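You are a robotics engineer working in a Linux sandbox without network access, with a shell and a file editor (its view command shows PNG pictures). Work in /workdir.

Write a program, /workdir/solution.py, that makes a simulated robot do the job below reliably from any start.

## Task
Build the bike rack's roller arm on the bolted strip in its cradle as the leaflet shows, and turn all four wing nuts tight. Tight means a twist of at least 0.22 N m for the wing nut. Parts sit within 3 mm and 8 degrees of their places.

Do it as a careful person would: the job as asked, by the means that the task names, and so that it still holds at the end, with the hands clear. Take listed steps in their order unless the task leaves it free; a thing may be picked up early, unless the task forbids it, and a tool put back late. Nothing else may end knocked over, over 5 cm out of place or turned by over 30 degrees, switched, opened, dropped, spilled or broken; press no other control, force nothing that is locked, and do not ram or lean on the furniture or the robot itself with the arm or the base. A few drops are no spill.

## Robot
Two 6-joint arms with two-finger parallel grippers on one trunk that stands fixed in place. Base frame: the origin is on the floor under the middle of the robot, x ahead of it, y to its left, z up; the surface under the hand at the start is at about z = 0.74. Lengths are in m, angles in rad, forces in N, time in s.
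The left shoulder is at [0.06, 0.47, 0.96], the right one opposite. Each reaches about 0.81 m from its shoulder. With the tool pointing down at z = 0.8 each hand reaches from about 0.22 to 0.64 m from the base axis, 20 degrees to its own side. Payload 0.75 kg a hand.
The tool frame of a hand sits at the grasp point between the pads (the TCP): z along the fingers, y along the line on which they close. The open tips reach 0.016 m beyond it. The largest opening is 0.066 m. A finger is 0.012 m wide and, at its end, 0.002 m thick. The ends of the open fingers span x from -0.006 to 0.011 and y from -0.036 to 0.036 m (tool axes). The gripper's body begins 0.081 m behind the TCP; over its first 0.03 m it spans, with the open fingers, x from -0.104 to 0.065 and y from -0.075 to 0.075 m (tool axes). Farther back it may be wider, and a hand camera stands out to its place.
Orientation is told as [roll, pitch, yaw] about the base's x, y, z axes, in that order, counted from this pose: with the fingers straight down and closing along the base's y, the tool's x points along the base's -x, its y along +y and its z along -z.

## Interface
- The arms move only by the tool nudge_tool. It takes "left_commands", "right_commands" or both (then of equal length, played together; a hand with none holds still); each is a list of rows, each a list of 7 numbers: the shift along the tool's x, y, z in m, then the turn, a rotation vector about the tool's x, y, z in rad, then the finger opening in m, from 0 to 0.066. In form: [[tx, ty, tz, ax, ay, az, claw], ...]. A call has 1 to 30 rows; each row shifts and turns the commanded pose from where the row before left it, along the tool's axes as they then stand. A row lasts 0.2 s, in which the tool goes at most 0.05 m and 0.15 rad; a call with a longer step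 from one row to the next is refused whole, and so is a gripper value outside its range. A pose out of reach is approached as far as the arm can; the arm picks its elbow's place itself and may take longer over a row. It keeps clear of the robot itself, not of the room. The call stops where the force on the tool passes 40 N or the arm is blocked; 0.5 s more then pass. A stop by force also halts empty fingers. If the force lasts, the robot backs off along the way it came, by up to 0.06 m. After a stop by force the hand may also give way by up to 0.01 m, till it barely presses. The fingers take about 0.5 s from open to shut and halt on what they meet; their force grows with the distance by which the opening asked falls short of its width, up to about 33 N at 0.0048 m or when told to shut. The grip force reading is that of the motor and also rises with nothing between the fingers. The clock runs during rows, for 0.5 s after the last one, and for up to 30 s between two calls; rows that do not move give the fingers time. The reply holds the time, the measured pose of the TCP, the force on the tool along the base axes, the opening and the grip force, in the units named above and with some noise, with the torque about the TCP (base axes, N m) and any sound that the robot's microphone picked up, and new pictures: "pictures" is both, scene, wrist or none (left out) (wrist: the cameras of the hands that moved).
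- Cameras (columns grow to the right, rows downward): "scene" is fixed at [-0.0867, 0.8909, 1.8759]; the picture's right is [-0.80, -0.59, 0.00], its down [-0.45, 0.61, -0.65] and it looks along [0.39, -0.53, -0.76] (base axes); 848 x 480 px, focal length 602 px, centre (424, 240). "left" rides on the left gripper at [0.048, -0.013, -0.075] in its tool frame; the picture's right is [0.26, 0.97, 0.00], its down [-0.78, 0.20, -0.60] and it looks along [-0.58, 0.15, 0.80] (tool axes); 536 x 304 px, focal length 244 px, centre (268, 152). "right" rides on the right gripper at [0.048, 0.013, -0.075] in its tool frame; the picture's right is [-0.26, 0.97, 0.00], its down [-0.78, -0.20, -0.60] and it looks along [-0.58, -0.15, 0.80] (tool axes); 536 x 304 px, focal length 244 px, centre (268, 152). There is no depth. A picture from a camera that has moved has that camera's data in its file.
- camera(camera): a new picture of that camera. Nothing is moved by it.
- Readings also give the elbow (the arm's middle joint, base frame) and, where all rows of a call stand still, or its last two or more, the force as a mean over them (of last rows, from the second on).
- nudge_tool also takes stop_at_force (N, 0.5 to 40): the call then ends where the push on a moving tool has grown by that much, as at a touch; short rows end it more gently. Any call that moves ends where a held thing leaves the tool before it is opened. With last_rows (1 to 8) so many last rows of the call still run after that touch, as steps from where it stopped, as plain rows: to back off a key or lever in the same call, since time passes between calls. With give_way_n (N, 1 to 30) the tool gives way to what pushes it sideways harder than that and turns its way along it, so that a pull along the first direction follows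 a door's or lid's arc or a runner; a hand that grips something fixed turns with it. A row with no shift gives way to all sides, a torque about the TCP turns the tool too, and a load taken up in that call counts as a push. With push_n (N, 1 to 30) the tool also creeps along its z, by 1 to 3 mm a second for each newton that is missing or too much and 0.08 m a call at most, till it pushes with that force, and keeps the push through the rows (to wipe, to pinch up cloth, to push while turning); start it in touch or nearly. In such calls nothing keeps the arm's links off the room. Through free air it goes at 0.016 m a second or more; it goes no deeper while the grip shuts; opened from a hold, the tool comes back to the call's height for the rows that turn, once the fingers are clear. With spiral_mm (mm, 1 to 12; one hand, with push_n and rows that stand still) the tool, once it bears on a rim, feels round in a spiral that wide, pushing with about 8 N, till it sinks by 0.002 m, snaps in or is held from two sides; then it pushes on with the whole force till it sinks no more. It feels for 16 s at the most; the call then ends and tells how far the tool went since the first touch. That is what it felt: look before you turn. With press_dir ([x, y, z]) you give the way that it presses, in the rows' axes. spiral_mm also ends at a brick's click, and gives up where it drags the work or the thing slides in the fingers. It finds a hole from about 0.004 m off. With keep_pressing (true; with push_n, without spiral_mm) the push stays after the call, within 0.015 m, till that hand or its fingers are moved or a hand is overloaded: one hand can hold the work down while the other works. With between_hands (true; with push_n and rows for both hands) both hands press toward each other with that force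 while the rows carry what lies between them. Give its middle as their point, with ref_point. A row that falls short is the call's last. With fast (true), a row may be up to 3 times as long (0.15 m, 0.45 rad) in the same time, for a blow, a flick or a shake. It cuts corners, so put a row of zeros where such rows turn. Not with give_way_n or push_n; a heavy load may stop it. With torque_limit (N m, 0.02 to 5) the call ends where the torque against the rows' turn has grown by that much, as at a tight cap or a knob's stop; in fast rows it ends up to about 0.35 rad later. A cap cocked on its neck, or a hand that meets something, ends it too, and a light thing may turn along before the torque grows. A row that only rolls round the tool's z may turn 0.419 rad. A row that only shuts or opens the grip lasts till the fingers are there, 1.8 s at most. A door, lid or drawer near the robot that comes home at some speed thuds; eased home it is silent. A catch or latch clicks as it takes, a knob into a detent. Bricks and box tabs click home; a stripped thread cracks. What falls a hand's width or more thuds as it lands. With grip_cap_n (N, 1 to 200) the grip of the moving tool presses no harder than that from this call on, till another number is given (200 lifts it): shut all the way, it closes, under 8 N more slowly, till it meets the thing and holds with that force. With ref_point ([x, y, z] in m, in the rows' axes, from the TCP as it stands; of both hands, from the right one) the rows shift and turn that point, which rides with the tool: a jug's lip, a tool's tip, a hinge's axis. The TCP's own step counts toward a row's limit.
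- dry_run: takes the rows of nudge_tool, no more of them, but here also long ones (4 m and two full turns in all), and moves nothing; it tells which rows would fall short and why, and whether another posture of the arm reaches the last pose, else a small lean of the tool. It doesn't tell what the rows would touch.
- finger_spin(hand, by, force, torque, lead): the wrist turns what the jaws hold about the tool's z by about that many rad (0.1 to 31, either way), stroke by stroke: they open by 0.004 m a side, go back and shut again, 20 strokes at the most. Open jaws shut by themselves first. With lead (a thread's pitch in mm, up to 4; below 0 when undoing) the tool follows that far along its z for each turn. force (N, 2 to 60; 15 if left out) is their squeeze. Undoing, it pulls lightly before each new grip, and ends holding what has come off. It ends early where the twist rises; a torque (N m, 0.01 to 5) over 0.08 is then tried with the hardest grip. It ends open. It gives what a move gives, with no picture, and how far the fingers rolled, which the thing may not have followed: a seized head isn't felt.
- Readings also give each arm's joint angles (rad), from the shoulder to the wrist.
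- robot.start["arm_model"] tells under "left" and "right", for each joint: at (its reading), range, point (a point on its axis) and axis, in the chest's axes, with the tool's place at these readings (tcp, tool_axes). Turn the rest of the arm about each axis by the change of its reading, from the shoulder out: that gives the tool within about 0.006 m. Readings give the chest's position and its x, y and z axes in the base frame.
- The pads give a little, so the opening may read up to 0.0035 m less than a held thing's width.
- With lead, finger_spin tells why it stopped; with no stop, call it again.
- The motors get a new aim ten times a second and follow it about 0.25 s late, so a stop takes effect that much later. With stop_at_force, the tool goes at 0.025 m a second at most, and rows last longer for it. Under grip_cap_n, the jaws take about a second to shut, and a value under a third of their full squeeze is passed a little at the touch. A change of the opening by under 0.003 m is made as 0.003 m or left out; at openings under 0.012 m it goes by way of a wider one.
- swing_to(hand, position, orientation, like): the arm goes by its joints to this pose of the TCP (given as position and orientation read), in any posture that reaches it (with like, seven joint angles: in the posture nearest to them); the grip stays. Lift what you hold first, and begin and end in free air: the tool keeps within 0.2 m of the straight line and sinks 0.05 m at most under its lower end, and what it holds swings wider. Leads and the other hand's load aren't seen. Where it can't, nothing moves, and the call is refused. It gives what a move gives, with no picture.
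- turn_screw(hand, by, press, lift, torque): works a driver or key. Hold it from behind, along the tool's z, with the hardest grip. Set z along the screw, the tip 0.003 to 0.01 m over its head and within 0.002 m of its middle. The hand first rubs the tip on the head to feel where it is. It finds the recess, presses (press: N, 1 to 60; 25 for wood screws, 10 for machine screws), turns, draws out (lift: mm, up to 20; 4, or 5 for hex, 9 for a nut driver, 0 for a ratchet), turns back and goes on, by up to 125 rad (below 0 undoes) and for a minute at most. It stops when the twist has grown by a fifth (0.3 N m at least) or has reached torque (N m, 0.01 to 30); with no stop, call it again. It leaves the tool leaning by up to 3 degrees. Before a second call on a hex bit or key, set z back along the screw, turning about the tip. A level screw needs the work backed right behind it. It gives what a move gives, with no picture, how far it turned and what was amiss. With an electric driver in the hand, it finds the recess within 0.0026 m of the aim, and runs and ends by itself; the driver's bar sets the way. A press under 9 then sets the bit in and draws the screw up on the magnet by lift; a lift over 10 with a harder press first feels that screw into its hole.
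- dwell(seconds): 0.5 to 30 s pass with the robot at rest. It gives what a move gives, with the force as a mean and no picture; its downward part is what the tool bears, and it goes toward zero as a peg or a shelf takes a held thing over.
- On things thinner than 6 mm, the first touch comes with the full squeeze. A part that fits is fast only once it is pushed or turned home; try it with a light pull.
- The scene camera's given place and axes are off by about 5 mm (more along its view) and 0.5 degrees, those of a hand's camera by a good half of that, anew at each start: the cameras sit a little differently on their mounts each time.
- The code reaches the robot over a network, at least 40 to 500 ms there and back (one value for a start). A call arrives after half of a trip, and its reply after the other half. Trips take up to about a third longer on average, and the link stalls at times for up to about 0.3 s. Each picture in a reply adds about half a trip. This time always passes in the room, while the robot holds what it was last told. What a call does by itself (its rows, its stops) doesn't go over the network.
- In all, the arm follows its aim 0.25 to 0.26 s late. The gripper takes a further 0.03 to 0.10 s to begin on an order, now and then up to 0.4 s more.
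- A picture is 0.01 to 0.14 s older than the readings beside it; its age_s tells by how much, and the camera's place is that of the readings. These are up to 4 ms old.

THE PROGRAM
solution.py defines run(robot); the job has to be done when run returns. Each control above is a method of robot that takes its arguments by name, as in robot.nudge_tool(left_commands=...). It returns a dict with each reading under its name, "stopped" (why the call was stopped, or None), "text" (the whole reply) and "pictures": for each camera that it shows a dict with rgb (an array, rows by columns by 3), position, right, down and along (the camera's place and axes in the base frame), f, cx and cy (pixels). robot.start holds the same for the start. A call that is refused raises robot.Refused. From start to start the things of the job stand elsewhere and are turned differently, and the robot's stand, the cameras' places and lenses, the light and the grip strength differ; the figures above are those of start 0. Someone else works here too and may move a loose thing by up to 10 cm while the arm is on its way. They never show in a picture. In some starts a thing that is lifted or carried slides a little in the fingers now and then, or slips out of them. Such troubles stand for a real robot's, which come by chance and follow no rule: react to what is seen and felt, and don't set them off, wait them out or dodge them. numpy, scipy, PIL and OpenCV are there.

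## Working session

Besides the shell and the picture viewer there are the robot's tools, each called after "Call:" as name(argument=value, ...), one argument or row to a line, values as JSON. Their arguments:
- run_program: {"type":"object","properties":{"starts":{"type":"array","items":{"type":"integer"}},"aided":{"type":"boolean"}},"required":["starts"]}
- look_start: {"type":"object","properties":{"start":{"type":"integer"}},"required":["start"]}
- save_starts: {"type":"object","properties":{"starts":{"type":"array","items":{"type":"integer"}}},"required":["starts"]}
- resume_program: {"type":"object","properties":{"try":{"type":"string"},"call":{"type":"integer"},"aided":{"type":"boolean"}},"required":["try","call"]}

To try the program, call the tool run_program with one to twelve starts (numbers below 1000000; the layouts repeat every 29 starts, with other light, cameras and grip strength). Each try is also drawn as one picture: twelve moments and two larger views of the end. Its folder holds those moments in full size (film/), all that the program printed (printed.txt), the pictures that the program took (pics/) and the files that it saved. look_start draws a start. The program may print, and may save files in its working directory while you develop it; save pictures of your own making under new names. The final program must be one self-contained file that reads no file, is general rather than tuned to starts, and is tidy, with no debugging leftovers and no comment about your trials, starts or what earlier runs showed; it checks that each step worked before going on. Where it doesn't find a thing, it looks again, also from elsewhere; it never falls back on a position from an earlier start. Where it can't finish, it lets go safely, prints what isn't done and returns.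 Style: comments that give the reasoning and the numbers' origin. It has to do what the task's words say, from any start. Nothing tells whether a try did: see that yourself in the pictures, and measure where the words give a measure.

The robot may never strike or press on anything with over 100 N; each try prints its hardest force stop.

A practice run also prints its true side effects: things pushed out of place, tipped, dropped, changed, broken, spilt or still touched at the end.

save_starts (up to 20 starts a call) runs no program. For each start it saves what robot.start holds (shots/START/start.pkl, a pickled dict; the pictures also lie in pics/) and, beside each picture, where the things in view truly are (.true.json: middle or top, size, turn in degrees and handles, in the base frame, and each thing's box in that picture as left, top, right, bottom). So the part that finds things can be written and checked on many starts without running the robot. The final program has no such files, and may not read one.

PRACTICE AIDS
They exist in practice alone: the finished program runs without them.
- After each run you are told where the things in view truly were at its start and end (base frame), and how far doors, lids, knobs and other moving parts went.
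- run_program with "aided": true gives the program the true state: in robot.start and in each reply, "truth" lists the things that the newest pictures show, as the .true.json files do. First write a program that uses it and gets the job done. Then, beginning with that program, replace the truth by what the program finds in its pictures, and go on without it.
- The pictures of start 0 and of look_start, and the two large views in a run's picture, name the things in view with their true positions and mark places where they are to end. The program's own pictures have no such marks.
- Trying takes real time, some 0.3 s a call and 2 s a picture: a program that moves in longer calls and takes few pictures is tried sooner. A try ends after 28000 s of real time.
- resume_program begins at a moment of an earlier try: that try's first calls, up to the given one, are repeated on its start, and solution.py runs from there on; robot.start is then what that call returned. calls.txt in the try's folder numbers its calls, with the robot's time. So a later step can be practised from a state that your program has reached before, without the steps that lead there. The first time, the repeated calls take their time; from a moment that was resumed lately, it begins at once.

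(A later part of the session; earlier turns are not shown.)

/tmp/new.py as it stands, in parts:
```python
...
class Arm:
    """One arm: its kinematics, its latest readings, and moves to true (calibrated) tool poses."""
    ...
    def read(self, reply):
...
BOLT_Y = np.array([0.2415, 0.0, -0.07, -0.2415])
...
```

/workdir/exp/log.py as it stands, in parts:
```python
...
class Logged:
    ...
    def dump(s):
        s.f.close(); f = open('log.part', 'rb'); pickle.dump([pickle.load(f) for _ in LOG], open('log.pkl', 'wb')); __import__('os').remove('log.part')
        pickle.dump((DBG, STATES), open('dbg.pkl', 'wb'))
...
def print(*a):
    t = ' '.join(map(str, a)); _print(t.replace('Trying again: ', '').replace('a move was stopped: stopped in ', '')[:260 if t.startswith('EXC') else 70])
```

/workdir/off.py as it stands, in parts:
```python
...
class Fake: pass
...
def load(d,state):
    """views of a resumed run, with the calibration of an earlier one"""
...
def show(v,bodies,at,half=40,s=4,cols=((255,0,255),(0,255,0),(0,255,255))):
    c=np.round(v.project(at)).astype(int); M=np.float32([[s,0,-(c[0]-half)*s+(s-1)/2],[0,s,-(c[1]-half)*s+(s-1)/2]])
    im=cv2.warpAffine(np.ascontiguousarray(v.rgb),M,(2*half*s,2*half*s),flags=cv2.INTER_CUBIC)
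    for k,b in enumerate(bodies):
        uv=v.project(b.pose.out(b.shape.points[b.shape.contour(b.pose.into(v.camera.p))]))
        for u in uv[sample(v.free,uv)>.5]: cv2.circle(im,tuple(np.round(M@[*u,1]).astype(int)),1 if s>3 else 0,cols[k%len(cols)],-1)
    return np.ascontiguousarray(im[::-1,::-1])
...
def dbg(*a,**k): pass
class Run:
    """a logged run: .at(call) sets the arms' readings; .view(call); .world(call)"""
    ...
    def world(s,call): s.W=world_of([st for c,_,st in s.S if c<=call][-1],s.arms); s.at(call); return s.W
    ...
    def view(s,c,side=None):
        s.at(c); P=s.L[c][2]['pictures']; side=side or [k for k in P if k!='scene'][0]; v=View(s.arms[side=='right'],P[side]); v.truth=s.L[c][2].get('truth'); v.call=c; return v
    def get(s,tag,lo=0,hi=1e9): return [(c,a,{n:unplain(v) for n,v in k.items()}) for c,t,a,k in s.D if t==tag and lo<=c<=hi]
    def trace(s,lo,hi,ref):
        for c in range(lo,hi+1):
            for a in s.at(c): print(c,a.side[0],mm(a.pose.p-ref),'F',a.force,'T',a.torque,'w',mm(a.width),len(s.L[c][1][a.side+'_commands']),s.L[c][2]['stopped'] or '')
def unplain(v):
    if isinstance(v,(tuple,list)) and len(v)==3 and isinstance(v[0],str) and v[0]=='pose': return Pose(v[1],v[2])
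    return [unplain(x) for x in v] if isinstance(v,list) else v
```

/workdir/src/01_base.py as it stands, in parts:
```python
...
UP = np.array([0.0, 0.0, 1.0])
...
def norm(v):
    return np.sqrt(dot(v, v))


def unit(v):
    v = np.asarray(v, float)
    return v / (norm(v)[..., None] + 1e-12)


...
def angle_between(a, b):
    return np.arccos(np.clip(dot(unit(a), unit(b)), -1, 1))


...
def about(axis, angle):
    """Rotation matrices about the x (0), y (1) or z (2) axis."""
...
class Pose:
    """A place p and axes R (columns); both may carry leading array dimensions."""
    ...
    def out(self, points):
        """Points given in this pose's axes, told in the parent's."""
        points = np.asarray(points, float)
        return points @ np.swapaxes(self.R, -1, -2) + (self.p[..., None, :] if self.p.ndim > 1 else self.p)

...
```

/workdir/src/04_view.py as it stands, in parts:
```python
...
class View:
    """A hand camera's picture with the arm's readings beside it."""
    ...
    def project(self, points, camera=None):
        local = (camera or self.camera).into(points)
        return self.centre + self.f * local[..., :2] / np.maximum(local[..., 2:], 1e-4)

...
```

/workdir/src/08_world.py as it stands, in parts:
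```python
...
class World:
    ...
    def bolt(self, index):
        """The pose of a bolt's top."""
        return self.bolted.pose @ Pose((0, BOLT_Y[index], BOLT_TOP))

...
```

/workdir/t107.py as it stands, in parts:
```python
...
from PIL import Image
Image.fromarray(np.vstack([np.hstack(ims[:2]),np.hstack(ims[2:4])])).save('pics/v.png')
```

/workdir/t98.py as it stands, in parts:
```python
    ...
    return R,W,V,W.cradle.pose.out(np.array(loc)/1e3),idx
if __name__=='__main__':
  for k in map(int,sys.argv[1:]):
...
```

```bash
cd /workdir; python3 d.py 044_start134 bolt,pressed,nut,found,recognise,second,before,stroke,astride,trouble 1319 1460 | cut -c1-190 | head -90; sed -n 268,305p src/11_work.py
```

```text
1319 found wing nut at=[0.406 0.026 0.750]t1 score=0.63
1323 recognise wing nut scores=0.67 0.66 shares=0.67 0.69 now=[-0.0 -0.7 -0.2][-1 2 -1] [-0.0 -0.7 -1.2][-1 3 -1]
1336 bolt 2 score=0.62 share=0.66 count=107 now=[-1.1 -1.8 0.0][-0 0 -0]
1340 second share=0.47 off=[0.6 0.4 0.1]
1341 before off=[-0.8 0.3 17.4]
1343 pressed wing nut depth=[9.7] off=[0.1 1.3 4.3] tilt=0.12
1346 bolt 2 score=0.60 share=0.57 count=150 now=[-0.3 -1.9 0.7][0 0 -0]
1350 second share=0.50 off=[-0.2 0.3 0.1]
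1352 before off=[-0.5 -1.6 17.0]
1354 pressed wing nut depth=[7.4] off=[-1.6 -2.0 6.6] tilt=0.01
1359 nut 2 1 share=0.27 score=0.42 now=[0.7 -4.0 0.2][5 -3 18] height=[8.0]
1359 nut 2 1 share=0.27 score=0.42 now=[2.2 -2.5 0.7][-4 -1 34] height=[8.5]
1359 nut 2 1 share=0.44 score=0.00 now=[17.6 0.4 1.1][-3 -3 91] height=[8.9]
1365 bolt 2 score=0.49 share=0.64 count=160 now=[-0.6 0.3 -2.5][0 0 -0]
1365 nut 2 1 share=0.26 score=0.52 now=[1.4 -1.3 0.8][-6 4 -8] height=[5.4]
1365 nut 2 1 share=0.35 score=0.61 now=[0.5 -2.6 0.8][-1 6 109] height=[5.3]
1365 nut 2 1 share=0.42 score=0.66 now=[5.4 -3.8 -2.6][3 4 74] height=[2.0]
1369 nut 2 1 share=0.34 score=0.47 now=[-2.9 -1.7 0.0][4 5 9] height=[6.1]
1369 nut 2 1 share=0.35 score=0.49 now=[1.1 2.1 -0.1][10 10 152] height=[6.1]
1369 nut 2 1 share=0.45 score=0.55 now=[-11.9 0.3 -0.6][0 -11 6] height=[5.6]
1371 nut 2 2 share=0.33 score=0.46 now=[0.7 0.7 -0.3][5 9 -2] height=[6.6]
1371 nut 2 2 share=0.32 score=0.45 now=[0.3 -1.0 0.6][12 -11 169] height=[7.6]
1371 nut 2 2 share=0.36 score=0.48 now=[-9.1 0.9 -2.9][-7 -3 157] height=[3.8]
1371 trouble the wing nut is not to be seen on its bolt
1379 bolt 2 score=0.50 share=0.59 count=160 now=[-5.1 3.1 -2.1][-0 0 -0]
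1379 nut 2 1 share=0.26 score=0.51 now=[1.6 -1.5 1.6][-2 5 -4] height=[6.6]
1379 nut 2 1 share=0.38 score=0.63 now=[1.0 -2.6 0.5][-2 -4 73] height=[5.4]
1379 nut 2 1 share=0.43 score=0.69 now=[4.8 -2.8 -3.1][4 3 73] height=[1.8]
1383 nut 2 1 share=0.32 score=0.47 now=[-1.2 -3.9 0.1][-5 1 11] height=[6.3]
1383 nut 2 1 share=0.34 score=0.49 now=[-0.9 -0.4 0.0][12 -8 172] height=[6.4]
1383 nut 2 1 share=0.40 score=0.54 now=[3.6 -3.6 -0.0][21 -0 177] height=[6.5]
1385 nut 2 2 share=0.32 score=0.46 now=[0.1 -1.6 -2.4][-1 1 2] height=[4.5]
1385 nut 2 2 share=0.40 score=0.56 now=[0.2 -2.2 -1.0][6 -15 157] height=[6.1]
1385 nut 2 2 share=0.32 score=0.46 now=[5.2 -1.1 -1.0][14 -2 174] height=[6.0]
1388 astride off=[-0.1 -0.2 -0.6] spin=-0.30
1390 stroke spin=-0.30 2.85 torque=-0.02 stopped=
1393 nut 2 1 share=0.30 score=0.36 now=[-0.6 -1.6 0.0][14 2 4] height=[6.5]
1393 nut 2 1 share=0.33 score=0.41 now=[-0.8 -0.4 0.0][-0 -0 43] height=[6.1]
1393 nut 2 1 share=0.40 score=0.00 now=[16.6 -0.4 -0.6][7 3 76] height=[5.6]
1395 nut 2 2 share=0.27 score=0.37 now=[-1.1 -0.3 -2.1][-6 -0 -3] height=[4.6]
1395 nut 2 2 share=0.30 score=0.39 now=[0.4 -2.0 1.6][4 -3 143] height=[8.1]
1395 nut 2 2 share=0.31 score=0.41 now=[-2.9 -4.4 -0.8][6 7 165] height=[5.8]
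1395 trouble the wing nut is not to be seen on its bolt
1401 bolt 2 score=0.50 share=0.60 count=160 now=[-5.5 3.3 -1.9][-0 0 -0]
1401 nut 2 1 share=0.26 score=0.51 now=[1.6 -2.0 0.9][-4 -1 -12] height=[6.0]
1401 nut 2 1 share=0.33 score=0.59 now=[1.5 -2.0 1.1][-2 1 73] height=[6.3]
1401 nut 2 1 share=0.40 score=0.64 now=[5.5 -3.7 -2.8][4 8 74] height=[2.5]
1405 nut 2 1 share=0.40 score=0.56 now=[-2.2 -4.1 0.1][-7 -0 2] height=[6.2]
1405 nut 2 1 share=0.37 score=0.51 now=[-1.6 -1.0 0.0][9 2 161] height=[6.1]
1405 nut 2 1 share=0.48 score=0.62 now=[-12.2 0.6 -0.6][3 -12 3] height=[5.7]
1407 nut 2 2 share=0.30 score=0.43 now=[-0.7 0.6 0.7][-1 5 -11] height=[6.9]
1407 nut 2 2 share=0.32 score=0.44 now=[-0.7 -0.1 -0.4][2 1 172] height=[5.7]
1407 nut 2 2 share=0.34 score=0.49 now=[9.2 -1.9 2.0][3 7 -6] height=[8.2]
1407 trouble the wing nut is not to be seen on its bolt
1415 bolt 2 score=0.50 share=0.62 count=160 now=[-5.3 3.5 -1.8][-0 0 -0]
1415 nut 2 1 share=0.26 score=0.51 now=[1.8 -2.0 1.6][-1 5 -5] height=[6.8]
1415 nut 2 1 share=0.34 score=0.59 now=[2.1 -2.6 1.2][2 2 73] height=[6.4]
1415 nut 2 1 share=0.40 score=0.65 now=[5.7 -3.8 -2.2][2 9 75] height=[3.1]
1419 nut 2 1 share=0.47 score=0.61 now=[-2.2 -4.4 0.1][-2 3 5] height=[6.1]
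1419 nut 2 1 share=0.37 score=0.52 now=[0.0 1.3 -0.0][11 2 160] height=[6.1]
1419 nut 2 1 share=0.49 score=0.62 now=[-12.3 0.8 -0.6][5 -14 4] height=[5.8]
1421 nut 2 2 share=0.34 score=0.47 now=[-0.2 -0.8 -1.6][-2 -0 1] height=[4.9]
1421 nut 2 2 share=0.37 score=0.52 now=[-0.6 -1.2 -0.3][-4 -7 158] height=[6.3]
1421 nut 2 2 share=0.45 score=0.60 now=[-0.9 -2.5 -3.1][3 -14 153] height=[3.7]
1424 astride off=[0.0 -0.6 0.9] spin=-0.12
1426 stroke spin=-0.12 2.83 torque=-0.06 stopped=
1429 nut 2 1 share=0.27 score=0.44 now=[-0.3 2.3 -0.0][-5 -4 -10] height=[4.8]
1429 nut 2 1 share=0.31 score=0.53 now=[-1.0 2.2 -0.0][-6 -9 113] height=[4.9]
1429 nut 2 1 share=0.37 score=0.00 now=[15.3 -1.0 -0.6][4 0 47] height=[4.1]
1431 nut 2 2 share=0.28 score=0.46 now=[-0.8 1.5 4.0][5 -6 5] height=[9.7]
1431 nut 2 2 share=0.26 score=0.42 now=[-0.4 0.1 0.5][8 1 141] height=[6.2]
1431 nut 2 2 share=0.29 score=0.32 now=[14.1 1.4 -4.5][-3 7 66] height=[1.2]
1431 trouble the wing nut is not to be seen on its bolt
1438 bolt 2 score=0.45 share=0.61 count=160 now=[-5.3 4.0 -2.4][-0 0 -0]
1438 nut 2 1 share=0.29 score=0.55 now=[1.7 -1.9 1.1][-3 3 -6] height=[5.7]
1438 nut 2 1 share=0.31 score=0.57 now=[1.0 -3.1 0.7][1 -0 70] height=[5.3]
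1438 nut 2 1 share=0.34 score=0.60 now=[4.6 -1.9 -3.9][7 10 170] height=[0.8]
1438 bolt 2 score=0.38 share=0.36 count=160 now=[-1.6 -0.7 -0.9][1 0 -1]
1438 nut 2 1 share=0.41 score=0.64 now=[-3.2 0.4 -2.0][6 2 17] height=[4.1]
1438 nut 2 1 share=0.38 score=0.55 now=[-1.6 -0.7 -0.1][0 3 27] height=[6.0]
1438 nut 2 1 share=0.41 score=0.65 now=[-4.8 1.6 -1.6][-3 -8 18] height=[4.6]

    def fit_bolt(self, index, view):
        """How surely (up to 1) a view shows a bolt within 12 mm of where it is thought to be, and the pose of its top.
        The strip's long edges fit anywhere along it, so the bolt's end is sought first, on its own."""
        guess = self.world.bolt(index)

        def fit_end(pose, size):
            fit = Fit(Body(BOLT_ENDS[self.world.strip_on], pose), [view],
                      [slide(size), slide(0.3 * size, [UP])], self.hiding(view), 200, 2)
            # The thread and the holes have edges too, but the flat end is of a more even shade.
            uneven = ramp(sample(view.light, view.project(fit.pose.out(BOLT_FACE))).std(), 0.04, 0.3)
            return fit.share * min(fit.count / 45, 1) * (1 - 0.35 * uneven), fit.pose

        steps = np.linspace(-0.012, 0.012, 7)
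        ends = sorted((fit_end(guess.shifted([x, y, 0]), 0.0017) for x in steps for y in steps),
                      key=lambda end: -end[0])
        sites = [self.fit_site(index, view, Pose((*pose.p[:2], guess.p[2]), guess.R), 0.0012)
                 for pose in [guess] + [end[1] for end in ends[:4]]]
        scores = np.array([0.7 * fit_end(site.pose, 0.0002)[0] + 0.3 * site.share for site in sites])
        # The arm's errors explain 2 mm; a place farther off needs better proof.
        best = np.argmax(scores - 0.15 * ramp(norm([site.pose.p - guess.p for site in sites]), 0.002, 0.005))
        dbg("bolt", index, score=scores[best], share=sites[best].share, count=sites[best].count, was=guess, now=sites[best].pose)
        return scores[best], sites[best].pose

    def see_bolt(self, index, view):
        score, bolt = self.fit_bolt(index, view)
        if score > 0.55:
            self.world.note_bolt(index, bolt.p)
        return bolt if score > (0.3 if norm(bolt.p - self.world.bolt(index).p) < 0.004 else 0.45) else None

    def bolt_in_sight(self, arm, tool, index):
        """How well the upper end of a bolt shows from a tool pose, past the fingers and what they hold.
        Its tip counts most."""
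        camera = tool @ arm.true_mount()
        ring = self.world.bolt(index).p + 0.008 * heading(np.arange(6) * np.pi / 3)
        points = np.vstack([ring - depth * UP for depth in (0, 0, 0.003, 0.007, 0.013, 0.02)])
        local = camera.into(points)
        seen = (np.abs(local[:, :2]) < local[:, 2:] * [1.0, 0.58]).all(1)
```

```bash
cd /workdir; cat > t113.py <<'E'
from off import *
import sys
R=Run(sys.argv[1]); idx=int(sys.argv[2]); calls=[int(c) for c in sys.argv[3].split(',')]; half=int(sys.argv[4]) if len(sys.argv)>4 else 60
ims=[]
for c in calls:
    W=R.world(c); v=R.view(c); p=W.bolt(idx).p
    s=max(2,200//half)
    im=show(v,[],p,half,s)
    cv2.putText(im,str(c),(3,14),0,0.5,(255,255,0),1); cv2.drawMarker(im,(im.shape[1]//2,im.shape[0]//2),(255,0,255),0,8,1); ims.append(im)
n=4 if len(ims)>6 else 3
while len(ims)%n: ims.append(0*ims[0])
cv2.imwrite('pics/v.png',np.vstack([np.hstack(ims[i:i+n]) for i in range(0,len(ims),n)])[...,::-1])
E
python3 t113.py 044_start134 2 1336,1340,1343,1346,1350,1354,1359,1365,1369,1371,1383,1393 55; python3 - <<'E'
import os; os.chdir('/workdir')
from off import *
R=Run('044_start134'); W=R.world(1336); R.trace(1340,1359,W.bolt(2).p); print(W.bolt(2).p, W.bolt(1).p)
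E
```

```text
1340 l [-1.1  2.1 31.8] F [ 3.1 -2.8  3.4] T [ 0.21  0.17 -0.05] w 37.5 1 
1341 l [-2.1  2.3 27. ] F [ 14.3 -10.4  -1. ] T [ 0.21  0.14 -0.08] w 37.5 1 
1342 l [-1.4  2.7 17. ] F [ 3.  -1.1  3.6] T [ 0.08  0.23 -0.03] w 37.5 7 
1343 l [-1.4  2.8 16.7] F [ 3.3 -1.1  2.9] T [ 0.09  0.23 -0.05] w 37.5 1 
1344 l [-3.5  2.3 36.9] F [ 1.  -0.8 -5.7] T [-0.13 -0.18  0.07] w 37.5 4 
1345 l [ -1.4 -25.4  43.8] F [-11.   8.  -2.] T [ 0.24  0.1  -0.07] w 37.5 1 
1346 l [ -0.8 -26.3  44.2] F [-10.9   7.7  -1.5] T [ 0.22  0.1  -0.09] w 37.5 1 
1347 l [-2.6  1.  43.5] F [13.1 -9.  -1.2] T [ 0.17  0.13 -0.11] w 37.5 3 
1348 l [-0.6  3.  42.2] F [ 1.1 -0.5  3.1] T [ 0.09  0.12 -0.09] w 37.5 1 
1349 l [-0.5  4.4 37.2] F [ 3.  -0.8  2.9] T [ 0.05  0.24 -0.1 ] w 37.5 1 
1350 l [-0.6  4.5 36.9] F [ 2.3 -1.6  2.4] T [ 0.02  0.25 -0.12] w 37.5 1 
1351 l [-0.5  4.8 34.7] F [ 2.3 -1.5  3.8] T [ 0.17  0.18 -0.12] w 37.5 1 
1352 l [-2.   1.8 31.2] F [ 0.6 -1.2  3.3] T [ 0.16  0.15 -0.13] w 37.5 1 
1353 l [-3.3  1.6 20.3] F [ 1.4 -0.5  4.3] T [ 0.17  0.15 -0.13] w 37.5 7 
1354 l [-3.2  1.5 20.3] F [0.9 0.1 4.7] T [ 0.21  0.19 -0.12] w 37.5 1 
1355 l [-3.3  1.4 20.3] F [ 1.4 -2.3  0.8] T [ 0.03 -0.06  0.01] w 50.5 1 
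1356 l [-5.4  2.  30.1] F [ 1.7 -0.1 -4.7] T [-0.13 -0.13  0.11] w 50.5 2 
1357 l [-5.9  2.8 43.1] F [ 0.9 -1.2 -4.9] T [-0.14 -0.15  0.14] w 50.5 1 
1358 l [-5.6  2.6 44.2] F [ 6.2 -3.8  2. ] T [ 0.13  0.14 -0.11] w 65.5 1 
1359 l [-5.7  2.6 44.2] F [ 0.3 -0.3  0.8] T [ 0.1   0.04 -0.01] w 65.5 1 
[0.5244 0.0623 0.88  ] [0.524  0.1323 0.88  ]
```

View /workdir/pics/v.png

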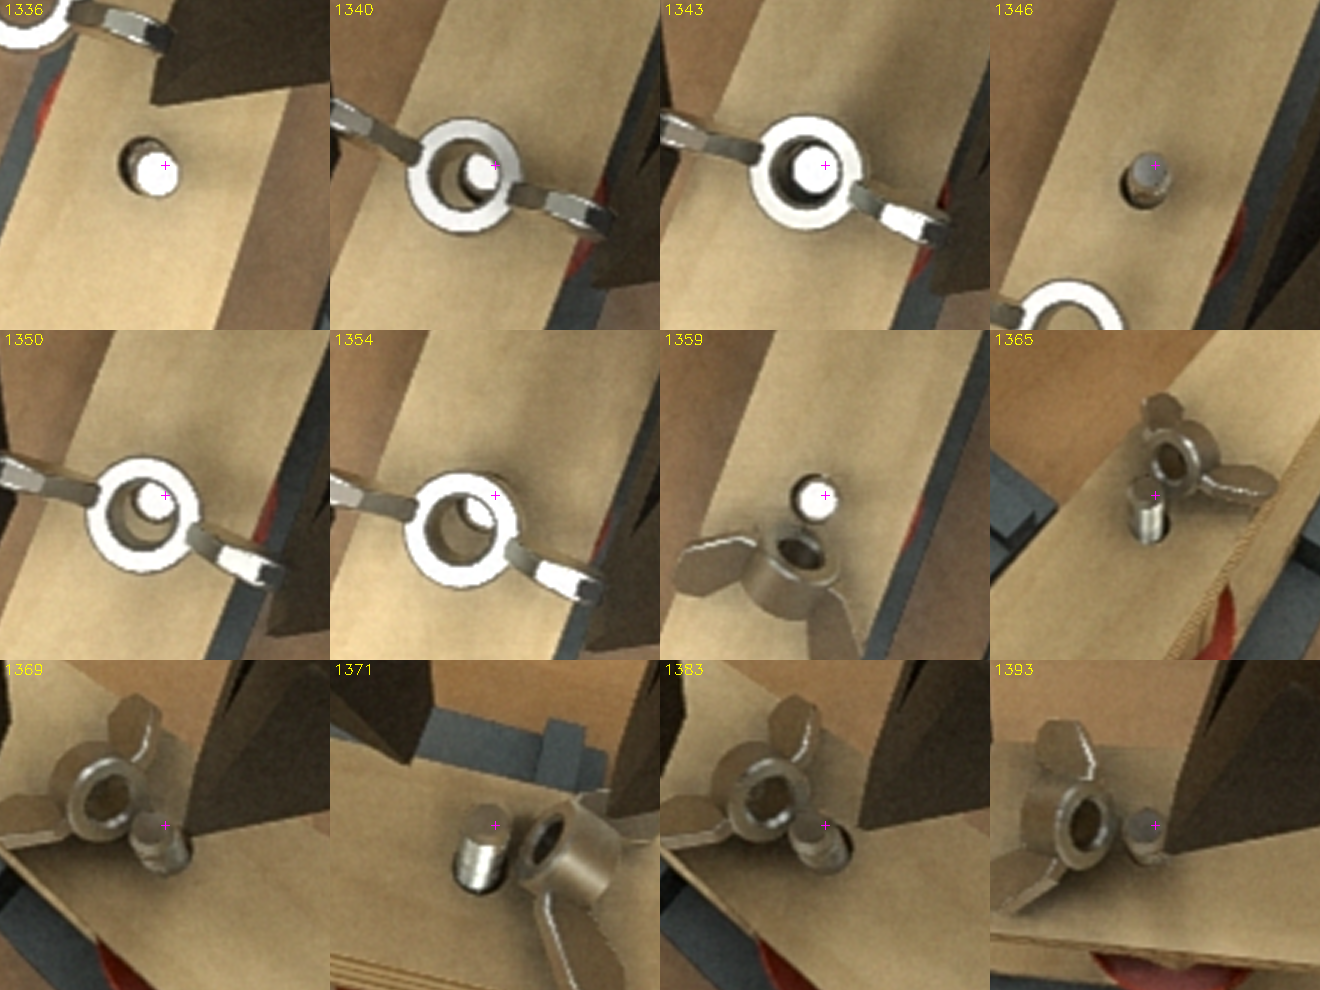

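```bash
cd /workdir; for d in runs/044*; do echo $d $(stat -c %y $d/pics/000_scene.png 2>/dev/null | cut -c12-19) $(stat -c '%w' $d | cut -c12-19) $(stat -c %y $d/log.pkl | cut -c12-19) $(ls $d/pics | wc -l); done; python3 t113.py 044_start129 2 1310,1315,1318,1320,1323,1333,1336,1341,1395,1529,1534,1547 55; python3 - <<'E'
import os; os.chdir('/workdir')
from off import *
R=Run('044_start129'); W=R.world(1336); R.trace(1315,1334,W.bolt(2).p); print(W.bolt(2).p, W.bolt(1).p)
E
```

```text
runs/044_start124 00:00:00 17:16:12 18:13:52 556
runs/044_start125 00:00:00 17:16:35 18:09:08 502
runs/044_start126 00:00:00 17:15:51 18:22:47 574
runs/044_start127 00:00:00 17:16:32 18:09:14 542
runs/044_start128 00:00:00 17:16:30 18:09:17 552
runs/044_start129 00:00:00 17:16:13 19:11:08 866
runs/044_start130 00:00:00 17:16:34 18:05:53 504
runs/044_start131 00:00:00 17:15:50 18:18:18 596
runs/044_start132 00:00:00 17:16:11 18:08:33 534
runs/044_start133 00:00:00 17:15:51 18:02:31 486
runs/044_start134 00:00:00 17:16:13 18:04:56 530
runs/044_start135 00:00:00 17:15:51 18:04:24 506
1315 r [ 0.   0.1 31. ] F [-3.1 -1.  -0.1] T [ 0.09 -0.19  0.  ] w 38.0 1 
1316 r [ 1.3  0.2 27.8] F [-1.6  0.   1.5] T [-0.05  0.17 -0.02] w 38.0 1 
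1317 r [ 2.9  1.1 19.8] F [ 0.8 -1.2 13.9] T [-0.13  0.27  0.01] w 38.0 7 
1318 r [ 3.   1.1 19.8] F [ 0.6  0.3 14.4] T [-0.13  0.24 -0.06] w 38.0 1 
1319 r [ 3.   1.1 19.6] F [-1.4 -1.2 18.9] T [-0.09  0.29  0.01] w 38.0 3 
1320 r [ 3.1  1.1 19.6] F [-0.8  0.3 18.6] T [-0.11  0.27  0.01] w 38.0 1 
1321 r [ 3.5  3.  58.9] F [ 1.6  0.5 -4.8] T [ 0.06 -0.17  0.01] w 38.0 4 
1322 r [ 19.2 -28.3  45.8] F [0.8 0.5 2. ] T [-0.17  0.15  0.01] w 38.0 1 
1323 r [ 19.  -28.3  45.3] F [ 0.6 -0.7  4.1] T [-0.16  0.14 -0.01] w 38.0 1 
1324 r [ 3.5  2.8 43.6] F [ 9.2  5.8 -1.3] T [-0.14  0.06  0.01] w 38.0 3 
1325 r [ 2.9  2.5 40.6] F [1.1 0.4 3. ] T [-0.04  0.18  0.02] w 38.0 1 
1326 r [ 2.4  2.  38. ] F [ 1.2 -0.6  3.5] T [-0.01  0.2  -0.05] w 38.0 1 
1327 r [ 1.8  2.3 34.3] F [-0.6  0.4  3. ] T [-0.19  0.11  0.  ] w 38.0 1 
1328 r [ 1.7  2.2 34.1] F [ 0.  -0.1  4. ] T [-0.18  0.14  0.02] w 38.0 1 
1329 r [ 3.1  2.2 33.6] F [0.7 1.  9.8] T [-0.26  0.27  0.03] w 38.0 1 
1330 r [ 5.1  1.8 32.1] F [ 3.7  1.9 11.2] T [-0.21  0.22  0.05] w 38.0 1 
1331 r [ 2.4  0.5 29. ] F [0.8 1.  5.3] T [ 0.03 -0.3   0.03] w 38.0 1 
1332 r [ 5.   1.4 26. ] F [ 0.4 -1.8 19.8] T [-0.24  0.29  0.  ] w 38.0 7 
1333 r [ 5.1  1.4 25.9] F [-1.4 -0.7 20.3] T [-0.29  0.25  0.02] w 38.0 1 
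1334 r [ 4.3  2.6 66.7] F [ 0.8  0.7 -5.6] T [ 0.06 -0.19  0.01] w 38.0 4 
[ 0.4178 -0.2394  0.88  ] [ 0.4176 -0.1694  0.88  ]
```

View /workdir/pics/v.png

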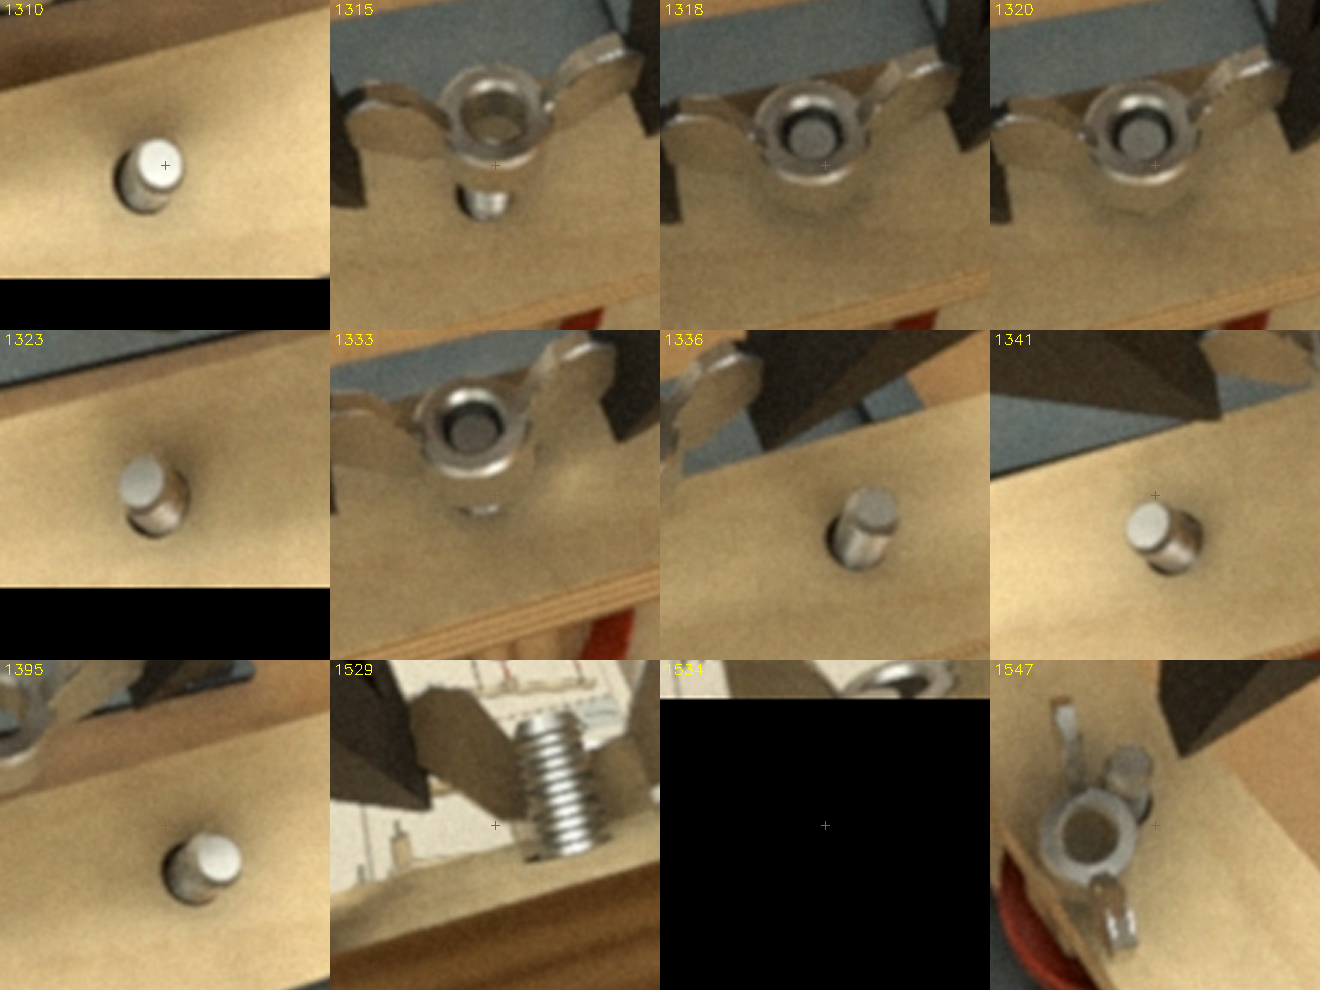

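```bash
cd /workdir; cat src/06_fit.py; sed -n 60,110p src/07_parts.py; sed -n 1,70p src/04_view.py; grep -n "class Shape" -A62 src/02_solid.py
```

```text
# ---------------------------------------------------------------- fitting a shape to edges in pictures

def slide(size, ways=np.eye(3)[:2]):
    """Ways in which a pose is unsure: each row a turn vector and a shift of one standard deviation."""
    return np.c_[np.zeros((len(ways), 3)), size * np.array(ways)]


def twist(size, ways=(UP,)):
    return np.c_[size * np.array(ways), np.zeros((len(ways), 3))]


def moved(pose, change):
    return pose.turned(change[:3]).shifted(change[3:])


class Trace:
    """The edges that some pictures show across a body's contour, up to `reach` pixels to either side."""

    STEP = 0.5

    def __init__(self, body, views, reach, others=(), most=160):
        shape, pose = body.shape, body.pose
        self.offsets = np.arange(-reach, reach + 0.01, self.STEP)
        slopes, profiles, holes = [np.zeros((0, 6))], [np.zeros((0, len(self.offsets), 2))], [np.zeros(0, bool)]
        for view in views:
            eye = view.camera.p
            shown = shape.contour(pose.into(eye))
            points = pose.out(shape.points[shown])
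            keep = sample(view.free, view.project(points)) > 0.99
            for other in others:
                keep[keep] = ~other.hides(eye, points[keep] + 0.002 * unit(eye - points[keep]))
            shown = shown[keep]
            shown = shown[np.linspace(0, len(shown) - 1, min(most, len(shown))).astype(int)]
            points = pose.out(shape.points[shown])
            uv, local = view.project(points), view.camera.into(points)
            tangent = unit(view.project(points + 1e-4 * shape.along[shown] @ pose.R.T) - uv)
            across = tangent[:, ::-1] * [1, -1]
            line = uv[:, None] + across[:, None] * np.arange(-reach - 1, reach + 1.01, self.STEP)[:, None]
            colour = sum(sample(view.smooth, line + k * tangent[:, None]) for k in (-1.2, 0, 1.2)) * 255 / 3
            change, mean = colour[:, 4:] - colour[:, :-4], (colour[:, 4:] + colour[:, :-4]) / 2 + 10
            # Shading changes only the brightness, so a change of hue counts for more.
            hue = change - dot(change, unit(mean))[..., None] * unit(mean)
            size = np.sqrt(dot(change, change) + 8 * dot(hue, hue)) * (sample(view.free, line)[:, 2:-2] > 0.5)
            profiles.append(np.dstack([size, size / norm(mean)]))
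            slope = (np.c_[across, -dot(across, local[:, :2]) / local[:, 2]] * view.f / local[:, 2:]) @ view.camera.R.T
            slopes.append(np.c_[np.cross(points - pose.p, slope), slope])
            holes.append(shape.hole[shown])
        self.slope, self.hole, g = np.vstack(slopes), np.concatenate(holes), np.vstack(profiles)
        a, b, c, contrast = g[:, :-2, 0], g[:, 1:-1, 0], g[:, 2:, 0], g[:, 1:-1, 1]
        strength = np.where((b > a) & (b >= c), ramp(contrast, 0.025, 0.1) * (0.6 + 0.4 * ramp(contrast, 0.1, 0.5)), 0)
        place = self.offsets[1:-1] + self.STEP / 2 * np.clip((a - c) / (a - 2 * b + c - 1e-9), -1, 1)
        best = np.argsort(-strength, 1)[:, :2 + int(reach / 2)]
        # The strongest few edges across each point: where they lie, and how strong they are.
        self.place, self.strength = (np.take_along_axis(own, best, 1).T[:, None].copy() for own in (place, strength))

    def match(self, offsets, sigma):
        """For each of those edges, each row of offsets and each point: how well the point then lies on the edge."""
        return self.strength * np.exp(-0.5 * np.minimum(((self.place - offsets) / sigma) ** 2, 200))

    def scores(self, changes, sigma):
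        """For many changes of pose: by how much the contour meets edges more than it would by chance."""
        table = self.match(self.offsets[:, None], sigma).max(0).T
        table = np.pad(table - table.mean(1, keepdims=True), ((0, 0), (1, 1))).astype(np.float32)
        cell = np.float32(self.slope / self.STEP) @ np.float32(changes.T)
        cell += 1.5 - self.offsets[0] / self.STEP
        cell = np.clip(cell, 0, table.shape[1] - 1, out=cell).astype(np.intp)
        cell += table.shape[1] * np.arange(len(table))[:, None]
        return table.take(cell).sum(0)


class Fit:
    """A body's pose fitted to pictures. `unsure` holds the ways in which the first guess may be off
    (see slide and twist); `share` tells how much of the contour in view lies on edges."""

    def __init__(self, body, views, unsure, others=(), tries=1500, stages=3):
        unsure = np.vstack(unsure)
        self.shape, amounts = body.shape, np.zeros(len(unsure))
        self.pose, self.share, self.count = body.pose, 0.0, 0
        distance = min(norm(view.camera.p - body.pose.p) for view in views)
        size = norm(unsure[:, 3:]).max() + min(body.shape.radius, 0.04) * norm(unsure[:, :3]).max()
        reach = int(np.clip(2.2 * size * views[0].f / distance, 4, 22))
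        for stage in range(stages):
            trace = Trace(Body(self.shape, self.pose), views, reach, others)
            self.count = len(trace.slope)
            if self.count < 8:
                return
            slope, step, sigma = trace.slope @ unsure.T, np.zeros(len(unsure)), max(1.0, reach / 8)
            if stage == 0:
                guesses = np.random.default_rng(0).normal(size=(tries, len(unsure))) * 1.2
                guesses[0] = 0
                score = trace.scores(guesses @ unsure, 1.3 * sigma) - 0.005 * self.count * dot(guesses, guesses)
                steps = guesses[np.argsort(-score)[:4]]
            else:
                steps = step[None]
            # Mean shift: each point is drawn to the edges near it. Neighbouring points err alike,
            # so against the first guess each counts as good to 1.5 pixels only.
            for width in (1.3 * sigma, sigma, sigma, 0.8 * sigma, 0.8 * sigma):
                match = trace.match(steps @ slope.T, width)
                weight = match.max(0) / 1.5 ** 2
                target = (match ** 2 * trace.place).sum(0) / ((match ** 2).sum(0) + 1e-30)
                matrix = slope.T * weight[:, None] @ slope + np.eye(len(unsure))
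                steps = np.linalg.solve(matrix, ((weight * target) @ slope - amounts)[..., None])[..., 0]
            met = trace.match(steps @ slope.T, max(0.9, 0.6 * sigma)).max(0)
            best = (met.mean(-1) - 0.005 * dot(steps + amounts, steps + amounts)).argmax()
            amounts += steps[best]
            self.pose, self.share = moved(self.pose, steps[best] @ unsure), met[best].mean()
            reach = max(4, reach // 2)
BUILT_TOP = STRIP_TOP + LONG.length + STRIP[2]          # the top strip's upper face, once it is on
BOLT_SITES = [[bolt_site(index, top) for index in range(4)] for top in (STRIP_TOP, BUILT_TOP)]
BOLT_FACE = np.vstack([radius * heading(np.arange(12) * np.pi / 6) for radius in (0.001, 0.0022)]) + 0.0016 * UP
BOLT_ENDS = [Shape([bolt_solid(top - BOLT_TOP)], spacing=0.0015, within=0.02) for top in (STRIP_TOP, BUILT_TOP)]


def fixture_shape(fixture, kinds):
    return [box(*np.c_[centre - half, centre + half])
            for owner, kind, centre, half in BLOCKS if owner == fixture and kind in kinds]


def board_shape(bare, collared):
    """A board with a 6 mm peg at all but one of its eight places. Those for flat parts stand on a collar."""
    solids = fixture_shape(LEFT_BOARD, ["plate"])
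    for k, at in enumerate((x, y) for x in (-0.105, -0.035, 0.035, 0.105) for y in (-0.033, 0.033)):
        foot = BOARD_TOP + COLLAR * (k in collared)
        solids += [prism(0.003, foot, foot + 0.006, 12, at)] * (k != bare)
        solids += [prism(0.0075, BOARD_TOP, foot, 12, at)] if k in collared else []
    return Shape(solids, spacing=0.006)


COLLAR = 0.008
BOLTED_SHAPE = Shape(fixture_shape(CRADLE, ["strip"])
                     + [prism(0.004, STRIP_TOP, BOLT_TIP, 12, (0, y)) for y in BOLT_Y], spacing=0.006)
CRADLE_SHAPE = Shape(fixture_shape(CRADLE, ["plate", "stop"]), spacing=0.006)
REST_SHAPE = Shape(fixture_shape(SPARE, ["stop"]), spacing=0.006)
BOARD_SHAPES = [board_shape(bare=5, collared=(2, 3)), board_shape(bare=6, collared=(2, 3, 4))]
# The leaflet is an A3 sheet on a tent-shaped stand; its origin is under the middle of its lower edge.
LEAFLET_SHAPE = Shape([Solid([[x, y, z] for x, z in ((0, TABLE), (0.135, 1.0), (0.2, TABLE)) for y in (-0.21, 0.21)])],
                      spacing=0.008)
# The plate that carries the arms, and the arms' turrets.
STAND_SHAPE = Shape([box((-0.3, 0.195), (-0.62, 0.62), (0.7, 0.84))]
                    + [prism(0.09, 0.84, 1.0, 12, (0.06, y)) for y in (-0.47, 0.47)], spacing=1)
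HAND_BULK = Shape([box((-0.11, 0.07), (-0.08, 0.08), (-0.24, 0.02))], spacing=1)

# What goes on which bolt, step by step as the leaflet shows.
STACKING = [[(WASHER, 0), (WASHER, 3), (SHORT, 2)],
            [(ROLLER, 0), (ROLLER, 3), (PULLEY, 2)],
            [(WASHER, 0), (WASHER, 3), (SHORT, 2)],
            [(LONG, 1)]]


class Part(Body):
    def __init__(self, kind, pose):
        super().__init__(kind.shape, pose)
        self.kind = kind
        self.score, self.views = 1.0, []        # how well it was recognised, and in which views
        self.failures = 0                       # a cost for what has gone wrong with it
        self.turns = 0.0                        # of a nut on a bolt: how far it has been turned
        self.dragged = np.zeros(3)              # the way in which it was last dragged
        self.stops = 0                          # how often it has been put down on its way


# ---------------------------------------------------------------- pictures

def finger_hulls(width):
    """Two convex bodies for each finger (blade and knuckle) in the tool's axes, as the hand camera shows them."""
    blade = [[0.008, 0.0, 0.016], [-0.0016, 0.0, 0.016], [0.008, 0.0028, 0.016], [-0.0016, 0.0028, 0.016],
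             [0.019, 0.006, -0.04], [0.019, 0.028, -0.04], [0.019, 0.009, -0.07], [0.019, 0.028, -0.07],
             [-0.033, 0.009, -0.07], [-0.033, 0.03, -0.07]]
    ring = np.arange(12) * np.pi / 6
    knuckle = [[0.0145 + 0.0122 * np.cos(a), y, -0.05 + 0.0122 * np.sin(a)] for a in ring for y in (0.007, 0.033)]
    knuckle += [[0.018, 0.007, -0.08], [0.018, 0.033, -0.08]]
    return [(np.array(body) + [0, width / 2, 0]) * [1, side, 1] for side in (1, -1) for body in (blade, knuckle)]


def fingertip_lines(width):
    """Points on the three straight edges that outline each fingertip in the hand camera (tool axes, measured
    in pictures), with the outward normals and the edges' directions."""
    near, far = np.array([0.008, width / 2, 0.0157]), np.array([-0.0016, width / 2, 0.0157])
    lines = [(near, far - near, (0.2, 0.8), [0, -0.5, 1]),
             (far, [-0.36, 0.1, -1], (0.002, 0.02), [-1, -1, 0]),
             (near + [0, 0.0028, 0], [0.2, 0.446, -1], (0.002, 0.015), [1, 1, 0])]
    rows = np.array([[start + share * np.array(way), normal, unit(way)]
                     for start, way, span, normal in lines for share in np.linspace(*span, 8)])
    return np.moveaxis(np.vstack([rows, rows * [1, -1, 1]]), 1, 0)


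def packed(image):
    """An image of values from 0 to 1 in half the memory; `sample` unpacks it."""
    return np.round(65535 * image).astype(np.uint16)


def sample(image, uv):
    """An image's values between its pixels; 0 outside it."""
    uv = np.asarray(uv, np.float32)
    flat = uv.reshape(-1, 2)
    rows = -(-len(flat) // 256)         # OpenCV wants the places in rows of limited length
    grid = np.full((max(rows, 1) * 256, 2), -9, np.float32)
    grid[:len(flat)] = np.clip(flat, -9, 9999)
    got = cv2.remap(image, grid.reshape(-1, 256, 2), None, cv2.INTER_LINEAR, borderMode=cv2.BORDER_CONSTANT)
    got = got.reshape((-1,) + image.shape[2:])[:len(flat)].reshape(uv.shape[:-1] + image.shape[2:])
    return got / np.float32(65535) if image.dtype == np.uint16 else got


def blur(image, sigma):
    return cv2.GaussianBlur(image.astype(np.float32), (0, 0), sigma)


def ramp(x, low, high):
    return np.clip((x - low) / (high - low), 0, 1)


def grown(mask, pixels):
    size = 2 * pixels + 1
    return cv2.dilate(mask.astype(np.uint8), cv2.getStructuringElement(cv2.MORPH_ELLIPSE, (size, size))) > 0


class View:
    """A hand camera's picture with the arm's readings beside it."""

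    def __init__(self, arm, picture):
        self.arm, self.width = arm, arm.width
        self.q = arm.inverse(camera_pose(picture) @ arm.mount.inv())
        self.rgb = np.asarray(picture["rgb"])[..., :3]
        self.f = picture["f"]
        self.centre = np.array([picture["cx"], picture["cy"]]) - 0.5
        self.play = np.zeros(6)         # this picture's own small turn and shift of the tool (joint play)
        self.update()
        self.free = self.fingerless()
        self.smooth = packed(blur(self.rgb, 0.7).clip(0, 255) / 255)
61:class Shape:
62-    """Convex solids, and the mouths of holes (middle, radius, +1 facing up or -1 down),
63-    with points on all their edges."""
64-
65-    def __init__(self, solids, holes=(), spacing=0.002, within=np.inf):
66-        self.solids, rows = list(solids), []
67-        for solid, step in zip(solids, np.broadcast_to(spacing, len(solids))):
68-            points, edge = solid.along_edges(step)
69-            rows.append(np.dstack([points, unit(solid.edges[edge, 1] - solid.edges[edge, 0]),
70-                                   solid.edge_normals[edge, 0], solid.edge_normals[edge, 1]]))
71-        ring = heading(np.arange(16) * np.pi / 8)
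72-        for middle, radius, facing in holes:
73-            rows.append(np.dstack([middle + radius * ring, np.cross(UP, ring)] + 2 * [0 * ring + facing * UP]))
74-        rows = np.vstack(rows)
75-        self.points, self.along, self.normal_a, self.normal_b = np.moveaxis(rows[norm(rows[..., 0]) < within], -1, 0)
76-        cosine = dot(self.normal_a, self.normal_b)
77-        self.hole = cosine > 0.9999
78-        self.sharp = self.hole | (cosine < 0.5)
79-        self.corners = np.vstack([solid.corners for solid in self.solids])
80-        self.radius = norm(self.corners).max()
81-
82-    def contour(self, eye):
83-        """The edge points that show from an eye: outlines, and sharp edges between two faces in view."""
84-        sight = unit(eye - self.points)
85-        a, b = dot(sight, self.normal_a), dot(sight, self.normal_b)
86-        shown = np.flatnonzero(((a > 0) != (b > 0)) | (self.sharp & (np.minimum(a, b) > 0.15)))
87-        if len(self.solids) > 1:
88-            lifted = self.points[shown] + 0.0002 * (self.normal_a + self.normal_b)[shown]
89-            shown = shown[~np.any([solid.hides(eye, lifted) for solid in self.solids], 0)]
90-        return shown
91-
92-
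93-class Body:
94-    """A shape at a pose."""
95-
96-    def __init__(self, shape, pose):
97-        self.shape, self.pose = shape, pose
98-
99-    def hides(self, eye, points):
100-        eye, points = self.pose.into(eye), self.pose.into(points)
101-        ray = unit(points - eye)
102-        if len(points) == 0 or norm(np.cross(ray, eye)).min() > self.shape.radius:
103-            return np.zeros(len(points), bool)
104-        return np.any([solid.hides(eye, points) for solid in self.shape.solids], 0)
105-
106-    def gap(self, points, cap):
107-        """Distances of points from the body, up to a cap."""
108-        gap = np.full(len(points), float(cap))
109-        corners = self.pose.out(self.shape.corners)
110-        near = np.flatnonzero(points[:, 2] < corners[:, 2].max() + cap)
111-        near = near[((points[near] > corners.min(0) - cap) & (points[near] < corners.max(0) + cap)).all(1)]
112-        local = self.pose.into(points[near])
113-        for solid in self.shape.solids if len(near) else ():
114-            gap[near] = np.minimum(gap[near], solid.gap(local))
115-        return gap
```

```bash
cd /workdir; cat > t114.py <<'E'
# collects the nut presses
from off import *
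import sys,os
part=int(sys.argv[1]); out=[]
for d in sorted(glob.glob('runs/04[0-4]_*')+glob.glob('runs/039_*'))[part::2]:
    if not os.path.exists(d+'/dbg.pkl'): continue
    try: R=Run(d[5:])
    except Exception as e: print(d,e); continue
    if R.d.split('/')[-1]!=d[5:]: continue
    for j,(c,t,a,k) in enumerate(R.D):
        if t=='pressed' and a[0]=='wing nut':
            W=R.world(c); v=R.view(c); h=[kk for cc,tt,aa,kk in R.D[:j] if tt=='held'][-1]
            idx=[aa for cc,tt,aa,kk in R.D[:j] if tt=='bolt'][-1][0]
            nut=v.tool@unplain(h['now']); T=R.L[c][2].get('truth') or []
            tn=[np.array(x['centre']) for x in T if x['name']=='wing nut']; ts=[x for x in T if x['name']=='top strip']
            true=None
            if tn and ts:
                s=ts[0]; n=min(tn,key=lambda p:norm(p-nut.p)); y=np.radians(s['yaw']+90)
                true=about(2,-y)@(n-np.array(s['centre']))-[0,BOLT_Y[idx],0]
            nxt=[(cc,tt) for cc,tt,aa,kk in R.D[j+1:j+40] if tt in('pressed','nut','bolt','trouble')][:1]
            arm=v.arm
            out.append(dict(run=d[5:],c=c,idx=idx,depth=k['depth'],off=k['off'][0],tilt=k['tilt'],share=h['share'],nut=(nut.p,nut.R),true=true,nxt=nxt[0][1] if nxt else '',force=arm.force,
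                            side=arm.side,width=arm.width,q=arm.q,error=arm.error.copy(),mount=(arm.mount.p,arm.mount.R),pic=R.L[c][2]['pictures'][arm.side],rep={n:x for n,x in R.L[c][2].items() if n not in('pictures','truth')},bolt=(W.bolt(idx).p,W.bolt(idx).R)))
    del R
pickle.dump(out,open('cache/press%d.pkl'%part,'wb')); print(len(out))
E
time (python3 t114.py 0 & python3 t114.py 1; wait)
```

```text
101
114
real	0m21.948s
user	0m10.644s
sys	0m26.085s
```

```bash
cd /workdir; cat > t115.py <<'E'
from off import *
P=sum([pickle.load(open('cache/press%d.pkl'%k,'rb')) for k in (0,1)],[])
r=Fake(); r.start=pickle.load(open('shots/1/start.pkl','rb')); ARMS={s:Arm(r,s) for s in('left','right')}
def view_of(e):
    a=ARMS[e['side']]; a.error=e['error']; a.mount=Pose(*e['mount']); a.read(e['rep']); return View(a,e['pic'])
for e in P:
    e['v']=view_of(e); e['N']=Pose(*e['nut']); e['theta']=np.degrees(angle_between(e['v'].camera.p-e['N'].out([0,0,-0.0016]),e['N'].z)); e['aside']=norm(e['off'][:2])
    e['acc']=e['nxt']=='nut'
def crop(e,n=100,half=0.009):
    v,N=e['v'],e['N']; c=N.out([0,0,-0.0016]); d=unit(v.camera.p-c); y=unit(np.cross(d,np.cross(d,UP))) ; x=np.cross(y,d)
    g=np.linspace(-half,half,n); pts=c+g[None,:,None]*x+g[:,None,None]*y
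    uv=v.project(pts.reshape(-1,3)).reshape(n,n,2).astype(np.float32)
    return cv2.remap(np.ascontiguousarray(v.rgb),uv,None,cv2.INTER_CUBIC)
def sheet(E,text,n=12):
    ims=[]
    for e in E:
        im=np.vstack([crop(e),np.zeros((24,100,3),np.uint8)]); a,b=text(e)
        cv2.putText(im,a,(0,110),0,0.36,(255,255,0),1); cv2.putText(im,b,(0,121),0,0.36,(0,255,0) if e['acc'] else (255,90,90),1); ims.append(im)
    while len(ims)%n: ims.append(0*ims[0])
    cv2.imwrite('pics/v.png',np.vstack([np.hstack(ims[i:i+n]) for i in range(0,len(ims),n)])[...,::-1])
if __name__=='__main__':
    print(np.histogram([e['theta'] for e in P],np.arange(0,121,10)))
    E=sorted([e for e in P if e['theta']<48],key=lambda e:e['depth']); print(len(E))
    E=E[:72]+E[-24:]
    sheet(E,lambda e:('%d d%.1f a%.1f'%(P.index(e) if 0 else [id(x) for x in P].index(id(e)),e['depth']*1e3,e['aside']*1e3),'%d '%e['theta']+('%.0f %.0f'%(e['true'][2]*1e3,norm(e['true'][:2])*1e3) if e['true'] is not None else '')+' F%d'%e['force'][2]))
E
python3 t115.py
```

```text
(array([31, 12, 38, 65, 43, 17,  7,  0,  1,  1,  0,  0]), array([  0,  10,  20,  30,  40,  50,  60,  70,  80,  90, 100, 110, 120]))
183
```

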